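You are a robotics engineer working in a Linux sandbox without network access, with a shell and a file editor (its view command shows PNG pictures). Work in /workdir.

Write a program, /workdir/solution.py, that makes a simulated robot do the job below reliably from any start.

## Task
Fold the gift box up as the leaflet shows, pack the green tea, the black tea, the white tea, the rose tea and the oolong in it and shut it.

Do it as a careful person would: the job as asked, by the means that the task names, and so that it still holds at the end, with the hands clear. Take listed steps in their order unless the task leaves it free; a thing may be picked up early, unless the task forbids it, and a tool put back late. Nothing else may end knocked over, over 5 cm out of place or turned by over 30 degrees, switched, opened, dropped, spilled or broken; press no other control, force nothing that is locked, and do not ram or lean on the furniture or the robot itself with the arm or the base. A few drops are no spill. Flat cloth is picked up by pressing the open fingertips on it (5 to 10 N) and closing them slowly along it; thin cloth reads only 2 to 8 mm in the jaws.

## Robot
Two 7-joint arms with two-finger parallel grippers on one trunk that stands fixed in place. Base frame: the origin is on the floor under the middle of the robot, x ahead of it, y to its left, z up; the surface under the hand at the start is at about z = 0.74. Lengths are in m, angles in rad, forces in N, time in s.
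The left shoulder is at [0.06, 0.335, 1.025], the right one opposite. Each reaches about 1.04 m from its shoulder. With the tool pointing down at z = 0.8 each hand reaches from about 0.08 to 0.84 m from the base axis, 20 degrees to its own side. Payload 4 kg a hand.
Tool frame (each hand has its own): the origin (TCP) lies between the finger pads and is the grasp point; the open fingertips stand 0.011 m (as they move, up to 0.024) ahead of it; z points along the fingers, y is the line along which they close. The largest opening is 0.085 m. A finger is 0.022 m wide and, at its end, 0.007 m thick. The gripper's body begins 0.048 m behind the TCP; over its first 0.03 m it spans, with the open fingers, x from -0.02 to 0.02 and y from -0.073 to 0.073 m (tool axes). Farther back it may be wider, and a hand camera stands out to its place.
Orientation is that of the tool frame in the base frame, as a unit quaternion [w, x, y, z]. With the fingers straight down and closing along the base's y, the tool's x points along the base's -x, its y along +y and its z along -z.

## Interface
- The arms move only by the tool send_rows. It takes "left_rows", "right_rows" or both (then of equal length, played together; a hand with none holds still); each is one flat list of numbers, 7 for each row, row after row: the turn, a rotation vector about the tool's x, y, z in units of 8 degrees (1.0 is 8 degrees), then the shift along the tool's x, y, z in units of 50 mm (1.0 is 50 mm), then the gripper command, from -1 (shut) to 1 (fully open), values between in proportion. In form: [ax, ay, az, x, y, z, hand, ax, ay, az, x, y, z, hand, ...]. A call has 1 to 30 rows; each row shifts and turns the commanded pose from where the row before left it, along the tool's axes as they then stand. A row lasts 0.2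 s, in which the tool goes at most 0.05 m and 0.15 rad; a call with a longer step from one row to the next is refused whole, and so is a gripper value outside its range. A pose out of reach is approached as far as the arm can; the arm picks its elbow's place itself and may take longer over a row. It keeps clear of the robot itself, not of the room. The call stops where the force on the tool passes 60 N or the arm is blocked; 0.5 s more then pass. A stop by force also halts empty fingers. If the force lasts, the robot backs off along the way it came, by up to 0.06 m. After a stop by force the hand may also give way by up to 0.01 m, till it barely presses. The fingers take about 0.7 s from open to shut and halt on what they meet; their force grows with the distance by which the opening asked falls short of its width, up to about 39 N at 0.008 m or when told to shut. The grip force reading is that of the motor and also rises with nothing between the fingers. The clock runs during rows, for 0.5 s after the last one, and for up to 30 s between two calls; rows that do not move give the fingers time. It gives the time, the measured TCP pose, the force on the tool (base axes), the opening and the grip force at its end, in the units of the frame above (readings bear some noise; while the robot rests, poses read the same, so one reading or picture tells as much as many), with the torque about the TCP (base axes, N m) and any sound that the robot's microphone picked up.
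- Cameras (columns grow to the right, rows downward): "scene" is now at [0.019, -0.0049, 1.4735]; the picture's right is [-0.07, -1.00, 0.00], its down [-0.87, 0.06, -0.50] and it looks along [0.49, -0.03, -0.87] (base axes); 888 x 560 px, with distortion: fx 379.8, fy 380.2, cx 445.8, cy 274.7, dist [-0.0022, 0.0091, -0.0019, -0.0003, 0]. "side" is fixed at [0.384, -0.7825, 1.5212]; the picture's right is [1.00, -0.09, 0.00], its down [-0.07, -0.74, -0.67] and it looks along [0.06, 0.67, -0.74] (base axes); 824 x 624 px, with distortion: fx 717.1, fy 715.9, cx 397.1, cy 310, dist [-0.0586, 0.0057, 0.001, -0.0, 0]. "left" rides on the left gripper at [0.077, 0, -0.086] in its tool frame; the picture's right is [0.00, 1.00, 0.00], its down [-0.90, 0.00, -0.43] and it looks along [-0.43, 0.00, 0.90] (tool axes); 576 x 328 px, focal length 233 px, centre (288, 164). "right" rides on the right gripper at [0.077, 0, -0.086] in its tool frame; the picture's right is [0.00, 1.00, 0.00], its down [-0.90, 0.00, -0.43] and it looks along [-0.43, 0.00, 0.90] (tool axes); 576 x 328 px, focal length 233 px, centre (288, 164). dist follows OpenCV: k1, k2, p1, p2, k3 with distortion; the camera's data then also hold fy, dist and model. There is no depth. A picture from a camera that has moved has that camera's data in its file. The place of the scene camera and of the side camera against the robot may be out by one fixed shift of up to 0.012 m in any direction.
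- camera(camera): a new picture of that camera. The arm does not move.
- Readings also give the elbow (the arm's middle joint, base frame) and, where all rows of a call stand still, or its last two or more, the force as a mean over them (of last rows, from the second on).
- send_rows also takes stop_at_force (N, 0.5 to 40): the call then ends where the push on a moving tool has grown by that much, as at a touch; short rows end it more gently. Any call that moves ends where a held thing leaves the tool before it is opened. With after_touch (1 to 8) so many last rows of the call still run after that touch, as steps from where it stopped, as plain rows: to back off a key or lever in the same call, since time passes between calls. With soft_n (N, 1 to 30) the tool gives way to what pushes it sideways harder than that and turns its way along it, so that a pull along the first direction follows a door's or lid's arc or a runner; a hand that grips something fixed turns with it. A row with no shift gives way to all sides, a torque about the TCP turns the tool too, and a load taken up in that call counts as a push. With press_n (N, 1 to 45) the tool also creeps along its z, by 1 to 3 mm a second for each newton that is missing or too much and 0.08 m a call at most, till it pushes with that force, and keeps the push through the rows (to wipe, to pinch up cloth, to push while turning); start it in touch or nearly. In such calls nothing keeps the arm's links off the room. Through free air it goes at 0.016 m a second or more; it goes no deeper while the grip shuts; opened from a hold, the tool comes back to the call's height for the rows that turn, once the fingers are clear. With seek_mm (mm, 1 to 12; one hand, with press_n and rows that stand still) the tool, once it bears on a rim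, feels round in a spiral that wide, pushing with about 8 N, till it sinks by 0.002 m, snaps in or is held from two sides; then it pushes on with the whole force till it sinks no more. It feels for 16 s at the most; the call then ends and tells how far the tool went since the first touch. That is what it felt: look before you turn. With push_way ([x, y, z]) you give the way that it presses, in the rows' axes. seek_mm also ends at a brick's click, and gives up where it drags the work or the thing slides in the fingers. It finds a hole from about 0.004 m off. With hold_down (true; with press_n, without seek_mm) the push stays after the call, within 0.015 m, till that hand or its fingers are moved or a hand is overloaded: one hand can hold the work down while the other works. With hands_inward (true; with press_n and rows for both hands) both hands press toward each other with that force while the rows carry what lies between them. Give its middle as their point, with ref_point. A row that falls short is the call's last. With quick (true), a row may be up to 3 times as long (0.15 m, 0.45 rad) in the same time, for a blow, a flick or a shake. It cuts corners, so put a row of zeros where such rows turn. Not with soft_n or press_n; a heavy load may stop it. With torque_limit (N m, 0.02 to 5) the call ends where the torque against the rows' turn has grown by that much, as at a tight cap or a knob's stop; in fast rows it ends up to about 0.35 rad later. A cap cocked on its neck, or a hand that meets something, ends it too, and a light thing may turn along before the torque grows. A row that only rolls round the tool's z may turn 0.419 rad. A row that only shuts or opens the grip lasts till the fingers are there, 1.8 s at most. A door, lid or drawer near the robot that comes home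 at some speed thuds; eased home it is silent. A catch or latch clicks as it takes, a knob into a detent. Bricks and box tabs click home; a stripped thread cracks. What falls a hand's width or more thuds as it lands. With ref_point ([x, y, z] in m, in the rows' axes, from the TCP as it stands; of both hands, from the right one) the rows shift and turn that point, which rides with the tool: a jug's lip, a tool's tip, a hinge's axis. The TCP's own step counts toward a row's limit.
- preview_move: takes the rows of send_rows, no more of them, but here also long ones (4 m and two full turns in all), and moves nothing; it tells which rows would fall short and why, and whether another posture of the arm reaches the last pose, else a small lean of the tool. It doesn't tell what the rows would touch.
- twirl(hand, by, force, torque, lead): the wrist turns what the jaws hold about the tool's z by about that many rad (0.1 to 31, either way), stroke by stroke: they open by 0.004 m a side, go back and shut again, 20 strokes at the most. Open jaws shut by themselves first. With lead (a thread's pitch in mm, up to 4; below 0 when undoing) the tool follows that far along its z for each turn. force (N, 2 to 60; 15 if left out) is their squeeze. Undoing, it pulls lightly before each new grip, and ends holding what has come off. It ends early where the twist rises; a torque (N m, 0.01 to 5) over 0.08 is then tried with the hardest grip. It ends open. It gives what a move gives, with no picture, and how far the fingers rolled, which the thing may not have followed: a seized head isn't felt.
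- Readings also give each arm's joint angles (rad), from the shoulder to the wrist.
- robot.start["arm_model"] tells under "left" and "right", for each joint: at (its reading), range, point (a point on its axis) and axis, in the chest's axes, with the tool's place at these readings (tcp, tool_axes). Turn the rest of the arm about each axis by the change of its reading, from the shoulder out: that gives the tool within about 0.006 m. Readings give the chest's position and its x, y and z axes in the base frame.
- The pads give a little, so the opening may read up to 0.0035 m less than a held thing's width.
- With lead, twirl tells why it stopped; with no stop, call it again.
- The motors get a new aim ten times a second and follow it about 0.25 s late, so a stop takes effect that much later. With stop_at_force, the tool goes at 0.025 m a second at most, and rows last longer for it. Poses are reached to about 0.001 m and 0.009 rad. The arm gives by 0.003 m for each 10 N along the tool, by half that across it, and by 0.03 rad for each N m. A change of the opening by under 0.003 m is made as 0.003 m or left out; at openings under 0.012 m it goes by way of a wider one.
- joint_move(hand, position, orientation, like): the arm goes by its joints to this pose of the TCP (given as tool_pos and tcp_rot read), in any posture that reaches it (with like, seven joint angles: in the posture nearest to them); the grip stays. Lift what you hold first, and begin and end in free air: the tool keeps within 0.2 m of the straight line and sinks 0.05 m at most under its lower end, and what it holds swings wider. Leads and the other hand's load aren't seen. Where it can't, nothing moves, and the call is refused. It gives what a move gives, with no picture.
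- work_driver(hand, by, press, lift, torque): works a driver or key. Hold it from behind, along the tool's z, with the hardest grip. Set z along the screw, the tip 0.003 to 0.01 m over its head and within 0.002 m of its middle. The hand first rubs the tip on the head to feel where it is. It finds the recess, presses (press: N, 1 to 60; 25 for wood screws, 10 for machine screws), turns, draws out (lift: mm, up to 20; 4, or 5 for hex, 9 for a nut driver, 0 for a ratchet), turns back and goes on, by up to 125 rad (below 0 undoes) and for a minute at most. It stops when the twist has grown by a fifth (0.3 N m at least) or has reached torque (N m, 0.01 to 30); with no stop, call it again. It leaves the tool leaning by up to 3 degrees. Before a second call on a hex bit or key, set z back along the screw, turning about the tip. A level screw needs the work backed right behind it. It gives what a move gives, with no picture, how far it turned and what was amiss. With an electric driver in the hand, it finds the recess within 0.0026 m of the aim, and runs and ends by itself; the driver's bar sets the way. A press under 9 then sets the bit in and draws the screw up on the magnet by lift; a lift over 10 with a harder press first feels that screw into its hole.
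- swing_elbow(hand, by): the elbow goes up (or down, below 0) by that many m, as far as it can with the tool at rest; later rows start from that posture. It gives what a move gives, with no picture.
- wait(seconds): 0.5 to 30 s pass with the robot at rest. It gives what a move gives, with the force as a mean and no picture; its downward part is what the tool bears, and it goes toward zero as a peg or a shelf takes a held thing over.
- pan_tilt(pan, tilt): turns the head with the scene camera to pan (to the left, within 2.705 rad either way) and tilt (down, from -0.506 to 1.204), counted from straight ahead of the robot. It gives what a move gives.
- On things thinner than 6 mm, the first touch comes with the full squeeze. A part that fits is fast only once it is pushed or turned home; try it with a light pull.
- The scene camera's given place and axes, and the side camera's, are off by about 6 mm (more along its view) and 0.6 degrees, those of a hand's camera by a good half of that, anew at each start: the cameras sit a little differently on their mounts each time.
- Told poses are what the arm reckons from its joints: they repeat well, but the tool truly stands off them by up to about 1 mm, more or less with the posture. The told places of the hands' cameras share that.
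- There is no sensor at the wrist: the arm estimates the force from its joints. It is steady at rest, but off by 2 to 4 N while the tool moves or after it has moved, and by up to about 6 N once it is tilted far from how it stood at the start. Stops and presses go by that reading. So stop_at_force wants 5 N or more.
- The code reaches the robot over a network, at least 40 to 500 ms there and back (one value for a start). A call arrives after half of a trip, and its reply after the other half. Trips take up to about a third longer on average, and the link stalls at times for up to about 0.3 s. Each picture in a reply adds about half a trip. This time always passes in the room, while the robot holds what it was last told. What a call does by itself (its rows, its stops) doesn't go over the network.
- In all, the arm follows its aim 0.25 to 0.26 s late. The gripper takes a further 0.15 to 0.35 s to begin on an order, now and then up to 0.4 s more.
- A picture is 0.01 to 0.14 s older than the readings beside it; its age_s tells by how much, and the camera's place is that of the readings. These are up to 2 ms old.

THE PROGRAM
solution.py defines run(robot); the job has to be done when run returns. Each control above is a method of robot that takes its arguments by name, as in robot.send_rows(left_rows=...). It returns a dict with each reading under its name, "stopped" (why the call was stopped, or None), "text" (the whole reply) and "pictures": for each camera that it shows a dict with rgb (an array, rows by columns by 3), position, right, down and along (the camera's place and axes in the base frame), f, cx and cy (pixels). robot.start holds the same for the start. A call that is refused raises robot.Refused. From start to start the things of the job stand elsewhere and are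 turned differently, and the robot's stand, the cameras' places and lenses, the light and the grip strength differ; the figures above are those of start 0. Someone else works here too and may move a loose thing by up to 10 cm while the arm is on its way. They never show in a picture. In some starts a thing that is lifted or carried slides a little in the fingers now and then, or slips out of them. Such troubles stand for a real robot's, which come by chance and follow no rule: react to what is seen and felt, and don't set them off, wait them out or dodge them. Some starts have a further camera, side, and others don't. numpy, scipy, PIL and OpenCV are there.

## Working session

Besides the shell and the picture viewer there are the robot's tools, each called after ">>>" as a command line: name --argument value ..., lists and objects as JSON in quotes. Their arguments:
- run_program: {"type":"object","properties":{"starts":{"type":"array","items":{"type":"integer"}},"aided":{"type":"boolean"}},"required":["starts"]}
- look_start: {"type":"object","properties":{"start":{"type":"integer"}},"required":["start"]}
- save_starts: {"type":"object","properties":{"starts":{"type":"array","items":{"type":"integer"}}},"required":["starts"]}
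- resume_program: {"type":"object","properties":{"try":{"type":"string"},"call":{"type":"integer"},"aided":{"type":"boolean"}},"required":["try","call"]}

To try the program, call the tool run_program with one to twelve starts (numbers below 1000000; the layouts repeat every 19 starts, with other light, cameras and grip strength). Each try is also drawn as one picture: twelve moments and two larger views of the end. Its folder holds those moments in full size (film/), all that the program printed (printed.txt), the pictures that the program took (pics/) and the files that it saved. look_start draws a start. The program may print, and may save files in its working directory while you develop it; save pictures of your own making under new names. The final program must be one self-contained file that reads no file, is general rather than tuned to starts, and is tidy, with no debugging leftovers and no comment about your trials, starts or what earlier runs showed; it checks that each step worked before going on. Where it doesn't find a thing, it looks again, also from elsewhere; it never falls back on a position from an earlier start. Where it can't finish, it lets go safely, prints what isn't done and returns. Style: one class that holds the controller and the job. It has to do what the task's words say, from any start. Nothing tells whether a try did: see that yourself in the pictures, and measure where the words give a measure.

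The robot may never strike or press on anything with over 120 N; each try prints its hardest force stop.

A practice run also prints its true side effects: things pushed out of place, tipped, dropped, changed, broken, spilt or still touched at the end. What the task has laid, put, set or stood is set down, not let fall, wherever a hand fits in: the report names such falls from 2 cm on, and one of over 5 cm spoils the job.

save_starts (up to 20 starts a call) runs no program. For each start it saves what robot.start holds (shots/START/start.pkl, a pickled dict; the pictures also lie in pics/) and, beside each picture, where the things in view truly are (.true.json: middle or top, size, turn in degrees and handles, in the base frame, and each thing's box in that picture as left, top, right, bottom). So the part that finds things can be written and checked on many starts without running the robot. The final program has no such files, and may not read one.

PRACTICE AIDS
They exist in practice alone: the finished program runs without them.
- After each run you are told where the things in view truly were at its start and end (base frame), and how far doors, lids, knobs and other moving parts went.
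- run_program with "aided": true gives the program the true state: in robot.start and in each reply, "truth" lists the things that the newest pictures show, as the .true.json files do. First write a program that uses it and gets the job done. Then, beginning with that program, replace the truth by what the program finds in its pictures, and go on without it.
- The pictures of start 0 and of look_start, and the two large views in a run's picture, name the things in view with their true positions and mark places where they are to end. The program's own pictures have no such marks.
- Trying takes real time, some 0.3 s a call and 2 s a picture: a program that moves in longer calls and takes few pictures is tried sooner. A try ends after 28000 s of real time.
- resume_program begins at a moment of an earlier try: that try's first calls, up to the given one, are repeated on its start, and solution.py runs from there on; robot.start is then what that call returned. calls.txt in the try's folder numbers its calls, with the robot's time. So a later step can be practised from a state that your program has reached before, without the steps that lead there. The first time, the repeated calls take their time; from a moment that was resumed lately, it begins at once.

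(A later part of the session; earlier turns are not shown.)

View /workdir/runs/116_start74/film.png

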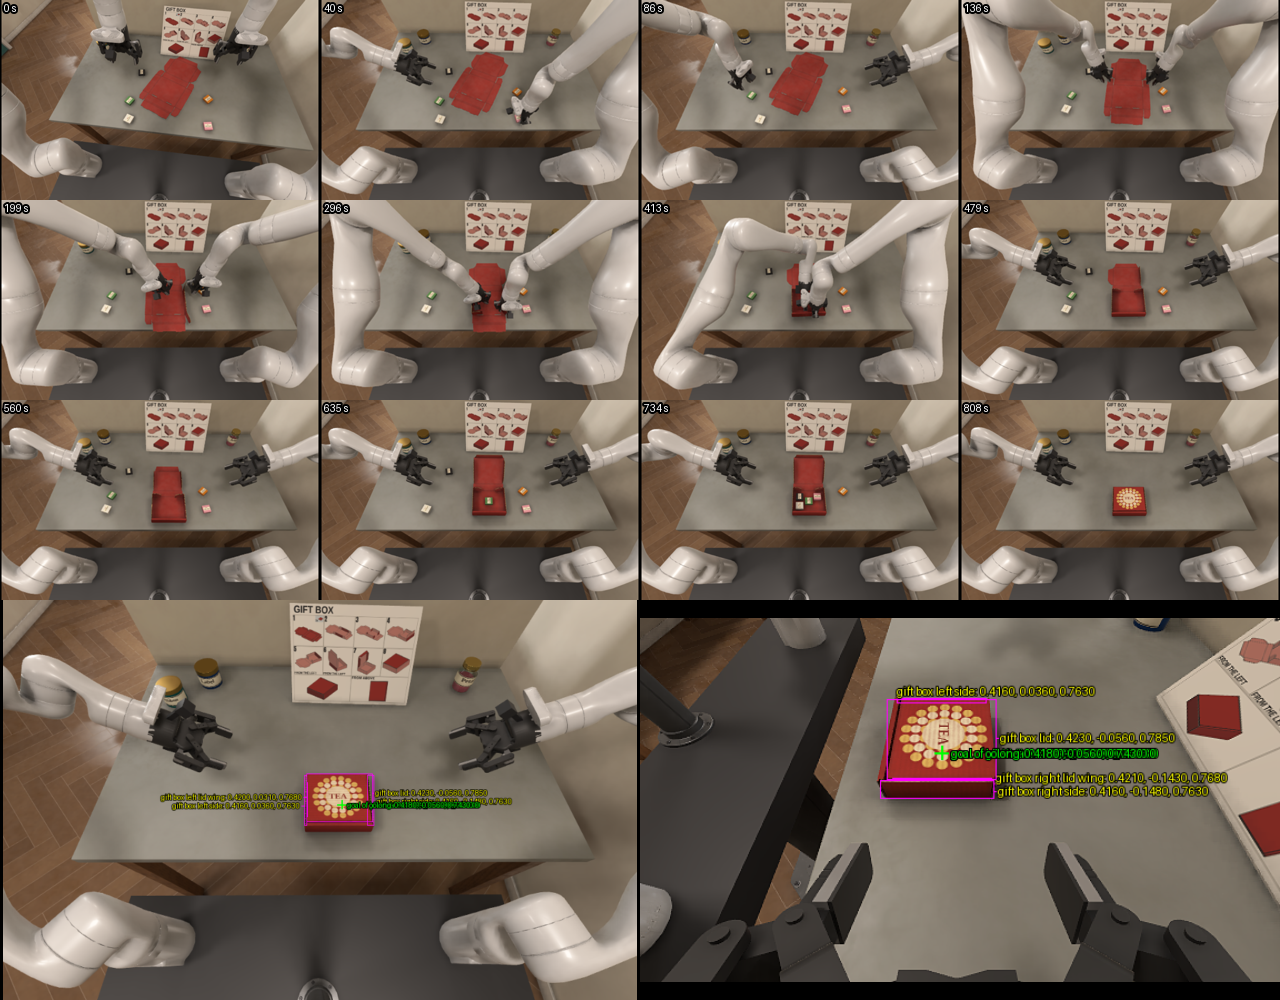

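>>> run_program --starts '[75,76,77,78,79,80]'

```text
start 75: the program ran to its end; ended at 732 s after 423 calls; force stops 0; side effects: none; picture: runs/117_start75/film.png
truly, at the start (base frame, m): gift box middle [0.412, -0.052, 0.741], turned -113.0 degrees; green tea middle [0.31, 0.178, 0.748], turned -32.0 degrees; gift box inside top [0.414, -0.053, 0.743], turned -113.0 degrees; black tea middle [0.507, 0.142, 0.748], turned 170.0 degrees; white tea middle [0.352, 0.285, 0.748], turned 91.0 degrees; rose tea middle [0.474, -0.292, 0.748], turned -22.0 degrees; oolong middle [0.382, -0.263, 0.748], turned 116.0 degrees; gift box right back ear middle [0.462, -0.196, 0.741], turned to 0.0 degrees (shut 90.0, open 0.0); gift box right lid wing middle [0.559, -0.227, 0.741], turned to 0.0 degrees (shut 90.0, open 0.0); gift box left side middle [0.456, 0.052, 0.741], turned to 0.0 degrees (shut 90.0, open 0.0); gift box left front ear middle [0.359, 0.093, 0.741], turned to -0.0 degrees (shut 90.0, open 0.0); gift box back wall middle [0.507, -0.093, 0.741], turned to -0.0 degrees (shut 90.0, open 0.0); gift box lid middle [0.597, -0.131, 0.741], turned to 0.0 degrees (shut 90.0, open 0.0); gift box right side middle [0.368, -0.157, 0.741], turned to 0.0 degrees (shut 90.0, open 0.0); gift box left back ear middle [0.551, 0.011, 0.741], turned to 0.0 degrees (shut 90.0, open 0.0); gift box lid flap middle [0.683, -0.168, 0.741], turned to 0.0 degrees (shut 90.0, open 0.0)
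truly, at the end (base frame, m): gift box middle [0.417, -0.053, 0.741], turned -90.0 degrees; green tea middle [0.421, -0.052, 0.751], turned 0.0 degrees; gift box inside top [0.419, -0.053, 0.743], turned -90.0 degrees; black tea middle [0.45, 0.002, 0.751], turned 180.0 degrees; white tea middle [0.388, 0.001, 0.751], turned 90.0 degrees; rose tea middle [0.451, -0.107, 0.751], turned 0.0 degrees; oolong middle [0.389, -0.107, 0.751], turned 89.0 degrees; gift box left lid wing middle [0.422, 0.034, 0.769], turned to 88.4 degrees (shut 90.0, open 0.0); gift box left side middle [0.417, 0.039, 0.763], turned to 89.2 degrees (shut 90.0, open 0.0); gift box right lid wing middle [0.422, -0.141, 0.769], turned to 88.0 degrees (shut 90.0, open 0.0); gift box right side middle [0.418, -0.145, 0.763], turned to 89.2 degrees (shut 90.0, open 0.0); gift box left back ear middle [0.496, 0.014, 0.763], turned to 89.3 degrees (shut 90.0, open 0.0); gift box right back ear middle [0.496, -0.121, 0.763], turned to 89.3 degrees (shut 90.0, open 0.0); gift box left front ear middle [0.339, 0.011, 0.763], turned to 89.5 degrees (shut 90.0, open 0.0); gift box right front ear middle [0.339, -0.118, 0.763], turned to 89.5 degrees (shut 90.0, open 0.0); gift box lid middle [0.425, -0.053, 0.785], turned to 92.5 degrees (shut 90.0, open 0.0)
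truly, parts that move: gift box right back ear turns from 90 (shut) to 0 (open) degrees: 0 at the start, -48.6 to 164 on the way, 89.3 at the end; gift box right lid wing turns from 90 (shut) to 0 (open) degrees: 0 at the start, 0 to 153.5 on the way, 88 at the end; gift box left side turns from 90 (shut) to 0 (open) degrees: 0 at the start, -0.1 to 153.5 on the way, 89.2 at the end; gift box left front ear turns from 90 (shut) to 0 (open) degrees: -0 at the start, -54.6 to 167.7 on the way, 89.5 at the end; gift box back wall turns from 90 (shut) to 0 (open) degrees: -0 at the start, -0.1 to 90.7 on the way, 87 at the end; gift box lid turns from 90 (shut) to 0 (open) degrees: 0 at the start, -0.1 to 92.5 on the way, 92.5 at the end; gift box right side turns from 90 (shut) to 0 (open) degrees: 0 at the start, -0.1 to 151.8 on the way, 89.2 at the end; gift box left back ear turns from 90 (shut) to 0 (open) degrees: 0 at the start, -54.5 to 163.6 on the way, 89.3 at the end
slide the blank into place: the black tea is no longer there
slide the blank into place: stopped in row 4 (left hand): the held thing left the tool; the commanded pose is now the measured one
pack the oolong: stopped in row 5 (right hand): the held thing left the tool; the commanded pose is now the measured one
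The box is folded, packed and shut.

start 76: the program ran to its end; ended at 750 s after 385 calls; force stops 0; side effects: none; picture: runs/117_start76/film.png
truly, at the start (base frame, m): gift box middle [0.417, -0.114, 0.741], turned -75.0 degrees; green tea middle [0.407, 0.112, 0.748], turned 142.0 degrees; gift box inside top [0.419, -0.114, 0.743], turned -75.0 degrees; black tea middle [0.443, 0.186, 0.748], turned -170.0 degrees; white tea middle [0.486, 0.273, 0.748], turned -89.0 degrees; rose tea middle [0.55, -0.322, 0.748], turned -137.0 degrees; oolong middle [0.39, -0.39, 0.748], turned -135.0 degrees; gift box right side middle [0.447, -0.223, 0.741], turned to 0.0 degrees (shut 90.0, open 0.0); gift box right back ear middle [0.546, -0.196, 0.741], turned to 0.0 degrees (shut 90.0, open 0.0); gift box right front ear middle [0.345, -0.251, 0.741], turned to -0.0 degrees (shut 90.0, open 0.0); gift box right lid wing middle [0.641, -0.16, 0.741], turned to 0.0 degrees (shut 90.0, open 0.0); gift box left back ear middle [0.486, 0.022, 0.741], turned to 0.0 degrees (shut 90.0, open 0.0); gift box back wall middle [0.517, -0.087, 0.741], turned to -0.0 degrees (shut 90.0, open 0.0); gift box left side middle [0.387, -0.005, 0.741], turned to 0.0 degrees (shut 90.0, open 0.0); gift box left lid wing middle [0.587, 0.039, 0.741], turned to 0.0 degrees (shut 90.0, open 0.0); gift box front wall middle [0.317, -0.141, 0.741], turned to -0.0 degrees (shut 90.0, open 0.0)
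truly, at the end (base frame, m): gift box middle [0.418, -0.052, 0.741], turned -90.0 degrees; green tea middle [0.421, -0.051, 0.751], turned -180.0 degrees; gift box inside top [0.42, -0.052, 0.743], turned -90.0 degrees; black tea middle [0.451, 0.001, 0.751], turned -180.0 degrees; white tea middle [0.389, 0.002, 0.751], turned -90.0 degrees; rose tea middle [0.453, -0.106, 0.751], turned -89.0 degrees; oolong middle [0.392, -0.107, 0.751], turned -90.0 degrees; gift box left lid wing middle [0.422, 0.035, 0.768], turned to 89.6 degrees (shut 90.0, open 0.0); gift box left side middle [0.418, 0.04, 0.763], turned to 89.2 degrees (shut 90.0, open 0.0); gift box right lid wing middle [0.423, -0.139, 0.768], turned to 88.1 degrees (shut 90.0, open 0.0); gift box right side middle [0.419, -0.144, 0.763], turned to 89.2 degrees (shut 90.0, open 0.0); gift box left back ear middle [0.496, 0.016, 0.763], turned to 89.3 degrees (shut 90.0, open 0.0); gift box right back ear middle [0.497, -0.119, 0.763], turned to 89.3 degrees (shut 90.0, open 0.0); gift box left front ear middle [0.339, 0.012, 0.763], turned to 89.5 degrees (shut 90.0, open 0.0); gift box right front ear middle [0.34, -0.117, 0.763], turned to 89.5 degrees (shut 90.0, open 0.0); gift box lid middle [0.425, -0.052, 0.784], turned to 93.0 degrees (shut 90.0, open 0.0)
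truly, parts that move: gift box right side turns from 90 (shut) to 0 (open) degrees: 0 at the start, 0 to 151.6 on the way, 89.2 at the end; gift box right back ear turns from 90 (shut) to 0 (open) degrees: 0 at the start, -47.8 to 164 on the way, 89.3 at the end; gift box right front ear turns from 90 (shut) to 0 (open) degrees: -0 at the start, -47.8 to 165.9 on the way, 89.5 at the end; gift box right lid wing turns from 90 (shut) to 0 (open) degrees: 0 at the start, 0 to 153.9 on the way, 88.1 at the end; gift box left back ear turns from 90 (shut) to 0 (open) degrees: 0 at the start, -49.1 to 162 on the way, 89.3 at the end; gift box back wall turns from 90 (shut) to 0 (open) degrees: -0 at the start, -0.1 to 90.6 on the way, 87 at the end; gift box left side turns from 90 (shut) to 0 (open) degrees: 0 at the start, 0 to 152 on the way, 89.2 at the end; gift box left lid wing turns from 90 (shut) to 0 (open) degrees: 0 at the start, 0 to 156.3 on the way, 89.6 at the end
The box is folded, packed and shut.

start 77: the program ran to its end; ended at 696 s after 419 calls; force stops 0; side effects: none; picture: runs/117_start77/film.png
truly, at the start (base frame, m): gift box middle [0.433, 0.033, 0.741], turned -72.0 degrees; green tea middle [0.458, 0.355, 0.748], turned 146.0 degrees; gift box inside top [0.435, 0.034, 0.743], turned -72.0 degrees; black tea middle [0.274, 0.229, 0.748], turned 35.0 degrees; white tea middle [0.334, 0.307, 0.748], turned 138.0 degrees; rose tea middle [0.608, -0.102, 0.748], turned 11.0 degrees; oolong middle [0.417, -0.286, 0.748], turned 135.0 degrees; gift box left back ear middle [0.496, 0.172, 0.741], turned to 0.0 degrees (shut 90.0, open 0.0); gift box left lid wing middle [0.596, 0.194, 0.741], turned to 0.0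 degrees (shut 90.0, open 0.0); gift box left side middle [0.399, 0.141, 0.741], turned to 0.0 degrees (shut 90.0, open 0.0); gift box right side middle [0.467, -0.074, 0.741], turned to 0.0 degrees (shut 90.0, open 0.0); gift box right front ear middle [0.367, -0.106, 0.741], turned to -0.0 degrees (shut 90.0, open 0.0); gift box back wall middle [0.531, 0.065, 0.741], turned to -0.0 degrees (shut 90.0, open 0.0); gift box right back ear middle [0.565, -0.043, 0.741], turned to 0.0 degrees (shut 90.0, open 0.0); gift box lid middle [0.625, 0.095, 0.741], turned to 0.0 degrees (shut 90.0, open 0.0); gift box front wall middle [0.335, 0.002, 0.741], turned to -0.0 degrees (shut 90.0, open 0.0)
truly, at the end (base frame, m): gift box middle [0.418, -0.056, 0.741], turned -90.0 degrees; green tea middle [0.42, -0.054, 0.751], turned 180.0 degrees; gift box inside top [0.42, -0.056, 0.743], turned -90.0 degrees; black tea middle [0.452, -0.001, 0.751], turned 0.0 degrees; white tea middle [0.39, -0.002, 0.751], turned -180.0 degrees; rose tea middle [0.45, -0.111, 0.751], turned 0.0 degrees; oolong middle [0.389, -0.109, 0.751], turned 180.0 degrees; gift box right lid wing middle [0.422, -0.143, 0.768], turned to 87.6 degrees (shut 90.0, open 0.0); gift box left lid wing middle [0.422, 0.031, 0.768], turned to 89.8 degrees (shut 90.0, open 0.0); gift box right side middle [0.418, -0.147, 0.763], turned to 89.6 degrees (shut 90.0, open 0.0); gift box left side middle [0.418, 0.036, 0.763], turned to 89.5 degrees (shut 90.0, open 0.0); gift box right back ear middle [0.496, -0.123, 0.763], turned to 89.3 degrees (shut 90.0, open 0.0); gift box left back ear middle [0.496, 0.012, 0.763], turned to 89.3 degrees (shut 90.0, open 0.0); gift box right front ear middle [0.339,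 -0.12, 0.763], turned to 89.5 degrees (shut 90.0, open 0.0); gift box left front ear middle [0.34, 0.009, 0.763], turned to 89.5 degrees (shut 90.0, open 0.0); gift box lid middle [0.425, -0.056, 0.785], turned to 92.9 degrees (shut 90.0, open 0.0)
truly, parts that move: gift box left back ear turns from 90 (shut) to 0 (open) degrees: 0 at the start, -50.1 to 166.7 on the way, 89.3 at the end; gift box left lid wing turns from 90 (shut) to 0 (open) degrees: 0 at the start, 0 to 157.3 on the way, 89.8 at the end; gift box left side turns from 90 (shut) to 0 (open) degrees: 0 at the start, 0 to 152.3 on the way, 89.5 at the end; gift box right side turns from 90 (shut) to 0 (open) degrees: 0 at the start, 0 to 152.9 on the way, 89.6 at the end; gift box right front ear turns from 90 (shut) to 0 (open) degrees: -0 at the start, -52.6 to 170.3 on the way, 89.5 at the end; gift box back wall turns from 90 (shut) to 0 (open) degrees: -0 at the start, -0.1 to 90.7 on the way, 87 at the end; gift box right back ear turns from 90 (shut) to 0 (open) degrees: 0 at the start, -52.6 to 163.8 on the way, 89.3 at the end; gift box lid turns from 90 (shut) to 0 (open) degrees: 0 at the start, -0.1 to 92.9 on the way, 92.9 at the end
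The box is folded, packed and shut.

start 78: the program ran to its end; ended at 702 s after 410 calls; force stops 0; side effects: none; picture: runs/117_start78/film.png
truly, at the start (base frame, m): gift box middle [0.479, 0.016, 0.741], turned -94.0 degrees; green tea middle [0.466, 0.309, 0.748], turned 33.0 degrees; gift box inside top [0.481, 0.016, 0.743], turned -94.0 degrees; black tea middle [0.361, 0.317, 0.748], turned -75.0 degrees; white tea middle [0.653, 0.175, 0.748], turned -148.0 degrees; rose tea middle [0.448, -0.171, 0.748], turned 175.0 degrees; oolong middle [0.514, -0.195, 0.748], turned -10.0 degrees; gift box right side middle [0.471, -0.097, 0.741], turned to 0.0 degrees (shut 90.0, open 0.0); gift box right back ear middle [0.573, -0.104, 0.741], turned to 0.0 degrees (shut 90.0, open 0.0); gift box left side middle [0.488, 0.129, 0.741], turned to 0.0 degrees (shut 90.0, open 0.0); gift box right front ear middle [0.366, -0.089, 0.741], turned to -0.0 degrees (shut 90.0, open 0.0); gift box right lid wing middle [0.675, -0.102, 0.741], turned to 0.0 degrees (shut 90.0, open 0.0); gift box left front ear middle [0.383, 0.137, 0.741], turned to -0.0 degrees (shut 90.0, open 0.0); gift box back wall middle [0.582, 0.008, 0.741], turned to -0.0 degrees (shut 90.0, open 0.0); gift box left back ear middle [0.59, 0.121, 0.741], turned to 0.0 degrees (shut 90.0, open 0.0); gift box front wall middle [0.376, 0.024, 0.741], turned to -0.0 degrees (shut 90.0, open 0.0)
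truly, at the end (base frame, m): gift box middle [0.416, -0.054, 0.741], turned -90.0 degrees; green tea middle [0.419, -0.055, 0.751], turned 1.0 degrees; gift box inside top [0.418, -0.054, 0.743], turned -90.0 degrees; black tea middle [0.449, -0.001, 0.751], turned -89.0 degrees; white tea middle [0.387, -0.001, 0.751], turned -179.0 degrees; rose tea middle [0.45, -0.106, 0.751], turned -179.0 degrees; oolong middle [0.388, -0.107, 0.751], turned 1.0 degrees; gift box left lid wing middle [0.42, 0.033, 0.768], turned to 88.8 degrees (shut 90.0, open 0.0); gift box left side middle [0.415, 0.037, 0.763], turned to 89.3 degrees (shut 90.0, open 0.0); gift box right lid wing middle [0.421, -0.142, 0.768], turned to 89.4 degrees (shut 90.0, open 0.0); gift box right side middle [0.417, -0.146, 0.763], turned to 89.3 degrees (shut 90.0, open 0.0); gift box left back ear middle [0.494, 0.014, 0.763], turned to 89.3 degrees (shut 90.0, open 0.0); gift box right back ear middle [0.495, -0.121, 0.763], turned to 89.3 degrees (shut 90.0, open 0.0); gift box left front ear middle [0.337, 0.01, 0.763], turned to 89.5 degrees (shut 90.0, open 0.0); gift box right front ear middle [0.338, -0.12, 0.763], turned to 89.5 degrees (shut 90.0, open 0.0); gift box lid middle [0.423, -0.054, 0.784], turned to 93.0 degrees (shut 90.0, open 0.0)
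truly, parts that move: gift box right side turns from 90 (shut) to 0 (open) degrees: 0 at the start, 0 to 154.5 on the way, 89.3 at the end; gift box right back ear turns from 90 (shut) to 0 (open) degrees: 0 at the start, -58 to 166.1 on the way, 89.3 at the end; gift box left side turns from 90 (shut) to 0 (open) degrees: 0 at the start, 0 to 151.2 on the way, 89.3 at the end; gift box right front ear turns from 90 (shut) to 0 (open) degrees: -0 at the start, -58 to 164.5 on the way, 89.5 at the end; gift box right lid wing turns from 90 (shut) to 0 (open) degrees: 0 at the start, 0 to 156.8 on the way, 89.4 at the end; gift box left front ear turns from 90 (shut) to 0 (open) degrees: -0 at the start, -46.1 to 168.6 on the way, 89.5 at the end; gift box back wall turns from 90 (shut) to 0 (open) degrees: -0 at the start, -0.1 to 90.7 on the way, 87 at the end; gift box left back ear turns from 90 (shut) to 0 (open) degrees: 0 at the start, -46 to 165.5 on the way, 89.3 at the end
The box is folded, packed and shut.

start 79: the program ran to its end; ended at 706 s after 408 calls; force stops 0; side effects: none; picture: runs/117_start79/film.png
truly, at the start (base frame, m): gift box middle [0.46, -0.075, 0.741], turned -68.0 degrees; green tea middle [0.483, 0.139, 0.748], turned 49.0 degrees; gift box inside top [0.462, -0.074, 0.743], turned -68.0 degrees; black tea middle [0.61, 0.169, 0.748], turned 135.0 degrees; white tea middle [0.406, 0.132, 0.748], turned 58.0 degrees; rose tea middle [0.56, -0.256, 0.748], turned -143.0 degrees; oolong middle [0.471, -0.329, 0.748], turned -153.0 degrees; gift box left back ear middle [0.514, 0.068, 0.741], turned to 0.0 degrees (shut 90.0, open 0.0); gift box left lid wing middle [0.612, 0.096, 0.741], turned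 to 0.0 degrees (shut 90.0, open 0.0); gift box right side middle [0.502, -0.18, 0.741], turned to 0.0 degrees (shut 90.0, open 0.0); gift box right front ear middle [0.404, -0.218, 0.741], turned to -0.0 degrees (shut 90.0, open 0.0); gift box left side middle [0.419, 0.031, 0.741], turned to 0.0 degrees (shut 90.0, open 0.0); gift box right back ear middle [0.597, -0.142, 0.741], turned to 0.0 degrees (shut 90.0, open 0.0); gift box back wall middle [0.556, -0.037, 0.741], turned to -0.0 degrees (shut 90.0, open 0.0); gift box lid middle [0.648, -0.001, 0.741], turned to 0.0 degrees (shut 90.0, open 0.0); gift box left front ear middle [0.321, -0.008, 0.741], turned to -0.0 degrees (shut 90.0, open 0.0)
truly, at the end (base frame, m): gift box middle [0.417, -0.057, 0.741], turned -90.0 degrees; green tea middle [0.42, -0.057, 0.751], turned 90.0 degrees; gift box inside top [0.418, -0.057, 0.743], turned -90.0 degrees; black tea middle [0.45, -0.004, 0.751], turned 180.0 degrees; white tea middle [0.388, -0.006, 0.751], turned 90.0 degrees; rose tea middle [0.449, -0.11, 0.751], turned 0.0 degrees; oolong middle [0.388, -0.11, 0.751], turned -180.0 degrees; gift box right lid wing middle [0.421, -0.144, 0.769], turned to 88.8 degrees (shut 90.0, open 0.0); gift box right side middle [0.417, -0.149, 0.763], turned to 89.2 degrees (shut 90.0, open 0.0); gift box left lid wing middle [0.421, 0.031, 0.769], turned to 87.6 degrees (shut 90.0, open 0.0); gift box left side middle [0.417, 0.035, 0.763], turned to 89.2 degrees (shut 90.0, open 0.0); gift box right back ear middle [0.495, -0.124, 0.763], turned to 89.3 degrees (shut 90.0, open 0.0); gift box left back ear middle [0.495, 0.01, 0.763], turned to 89.3 degrees (shut 90.0, open 0.0); gift box right front ear middle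 [0.338, -0.122, 0.763], turned to 89.5 degrees (shut 90.0, open 0.0); gift box left front ear middle [0.338, 0.008, 0.763], turned to 89.5 degrees (shut 90.0, open 0.0); gift box lid middle [0.424, -0.057, 0.785], turned to 92.6 degrees (shut 90.0, open 0.0)
truly, parts that move: gift box left back ear turns from 90 (shut) to 0 (open) degrees: 0 at the start, -35.7 to 163.3 on the way, 89.3 at the end; gift box left lid wing turns from 90 (shut) to 0 (open) degrees: 0 at the start, 0 to 153.2 on the way, 87.6 at the end; gift box right side turns from 90 (shut) to 0 (open) degrees: 0 at the start, 0 to 154 on the way, 89.2 at the end; gift box right front ear turns from 90 (shut) to 0 (open) degrees: -0 at the start, -56.1 to 165.7 on the way, 89.5 at the end; gift box left side turns from 90 (shut) to 0 (open) degrees: 0 at the start, 0 to 148.5 on the way, 89.2 at the end; gift box right back ear turns from 90 (shut) to 0 (open) degrees: 0 at the start, -56.1 to 164.3 on the way, 89.3 at the end; gift box back wall turns from 90 (shut) to 0 (open) degrees: -0 at the start, -0.1 to 90.7 on the way, 87 at the end; gift box lid turns from 90 (shut) to 0 (open) degrees: 0 at the start, -0.1 to 92.6 on the way, 92.6 at the end
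The box is folded, packed and shut.

start 80: the program ran to its end; ended at 723 s after 383 calls; force stops 0; side effects: none; picture: runs/117_start80/film.png
truly, at the start (base frame, m): gift box middle [0.508, 0.051, 0.741], turned -83.0 degrees; green tea middle [0.543, 0.267, 0.748], turned -93.0 degrees; gift box inside top [0.509, 0.051, 0.743], turned -83.0 degrees; black tea middle [0.409, 0.375, 0.748], turned -32.0 degrees; white tea middle [0.403, 0.237, 0.748], turned 125.0 degrees; rose tea middle [0.423, -0.22, 0.748], turned 53.0 degrees; oolong middle [0.581, -0.403, 0.748], turned 62.0 degrees; gift box right front ear middle [0.417, -0.075, 0.741], turned to -0.0 degrees (shut 90.0, open 0.0); gift box left front ear middle [0.389, 0.149, 0.741], turned to -0.0 degrees (shut 90.0, open 0.0); gift box left side middle [0.493, 0.163, 0.741], turned to 0.0 degrees (shut 90.0, open 0.0); gift box right side middle [0.522, -0.062, 0.741], turned to 0.0 degrees (shut 90.0, open 0.0); gift box front wall middle [0.405, 0.037, 0.741], turned to -0.0 degrees (shut 90.0, open 0.0); gift box wall top middle [0.38, 0.034, 0.741], turned to -0.0 degrees (shut 90.0, open 0.0); gift box inner wall middle [0.356, 0.031, 0.741], turned to 0.0 degrees (shut 90.0, open 0.0); gift box left back ear middle [0.595, 0.176, 0.741], turned to 0.0 degrees (shut 90.0, open 0.0); gift box right back ear middle [0.624, -0.048, 0.741], turned to 0.0 degrees (shut 90.0, open 0.0)
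truly, at the end (base frame, m): gift box middle [0.417, -0.055, 0.741], turned -90.0 degrees; green tea middle [0.419, -0.057, 0.751], turned -90.0 degrees; gift box inside top [0.418, -0.055, 0.743], turned -90.0 degrees; black tea middle [0.449, -0.004, 0.751], turned 0.0 degrees; white tea middle [0.388, -0.003, 0.751], turned 91.0 degrees; rose tea middle [0.451, -0.109, 0.751], turned 90.0 degrees; oolong middle [0.388, -0.109, 0.751], turned 90.0 degrees; gift box left lid wing middle [0.42, 0.032, 0.768], turned to 87.6 degrees (shut 90.0, open 0.0); gift box right lid wing middle [0.422, -0.143, 0.768], turned to 87.4 degrees (shut 90.0, open 0.0); gift box left side middle [0.416, 0.036, 0.763], turned to 89.4 degrees (shut 90.0, open 0.0); gift box right side middle [0.417, -0.147, 0.763], turned to 89.5 degrees (shut 90.0, open 0.0); gift box left back ear middle [0.495, 0.012, 0.763], turned to 89.3 degrees (shut 90.0, open 0.0); gift box right back ear middle [0.496, -0.122, 0.763], turned to 89.3 degrees (shut 90.0, open 0.0); gift box left front ear middle [0.338, 0.009, 0.763], turned to 89.5 degrees (shut 90.0, open 0.0); gift box right front ear middle [0.339, -0.12, 0.763], turned to 89.5 degrees (shut 90.0, open 0.0); gift box lid middle [0.424, -0.055, 0.784], turned to 93.0 degrees (shut 90.0, open 0.0)
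truly, parts that move: gift box right front ear turns from 90 (shut) to 0 (open) degrees: -0 at the start, -50.5 to 168.6 on the way, 89.5 at the end; gift box left front ear turns from 90 (shut) to 0 (open) degrees: -0 at the start, -37.9 to 168.9 on the way, 89.5 at the end; gift box left side turns from 90 (shut) to 0 (open) degrees: 0 at the start, 0 to 149.1 on the way, 89.4 at the end; gift box right side turns from 90 (shut) to 0 (open) degrees: 0 at the start, 0 to 152.4 on the way, 89.5 at the end; gift box front wall turns from 90 (shut) to 0 (open) degrees: -0 at the start, -0 to 90.7 on the way, 89.3 at the end; gift box wall top turns from 90 (shut) to 0 (open) degrees: -0 at the start, -1 to 98.2 on the way, 91.9 at the end; gift box inner wall turns from 90 (shut) to 0 (open) degrees: 0 at the start, -1.7 to 108.3 on the way, 87.2 at the end; gift box left back ear turns from 90 (shut) to 0 (open) degrees: 0 at the start, -37.9 to 163.9 on the way, 89.3 at the end
The box is folded, packed and shut.
```

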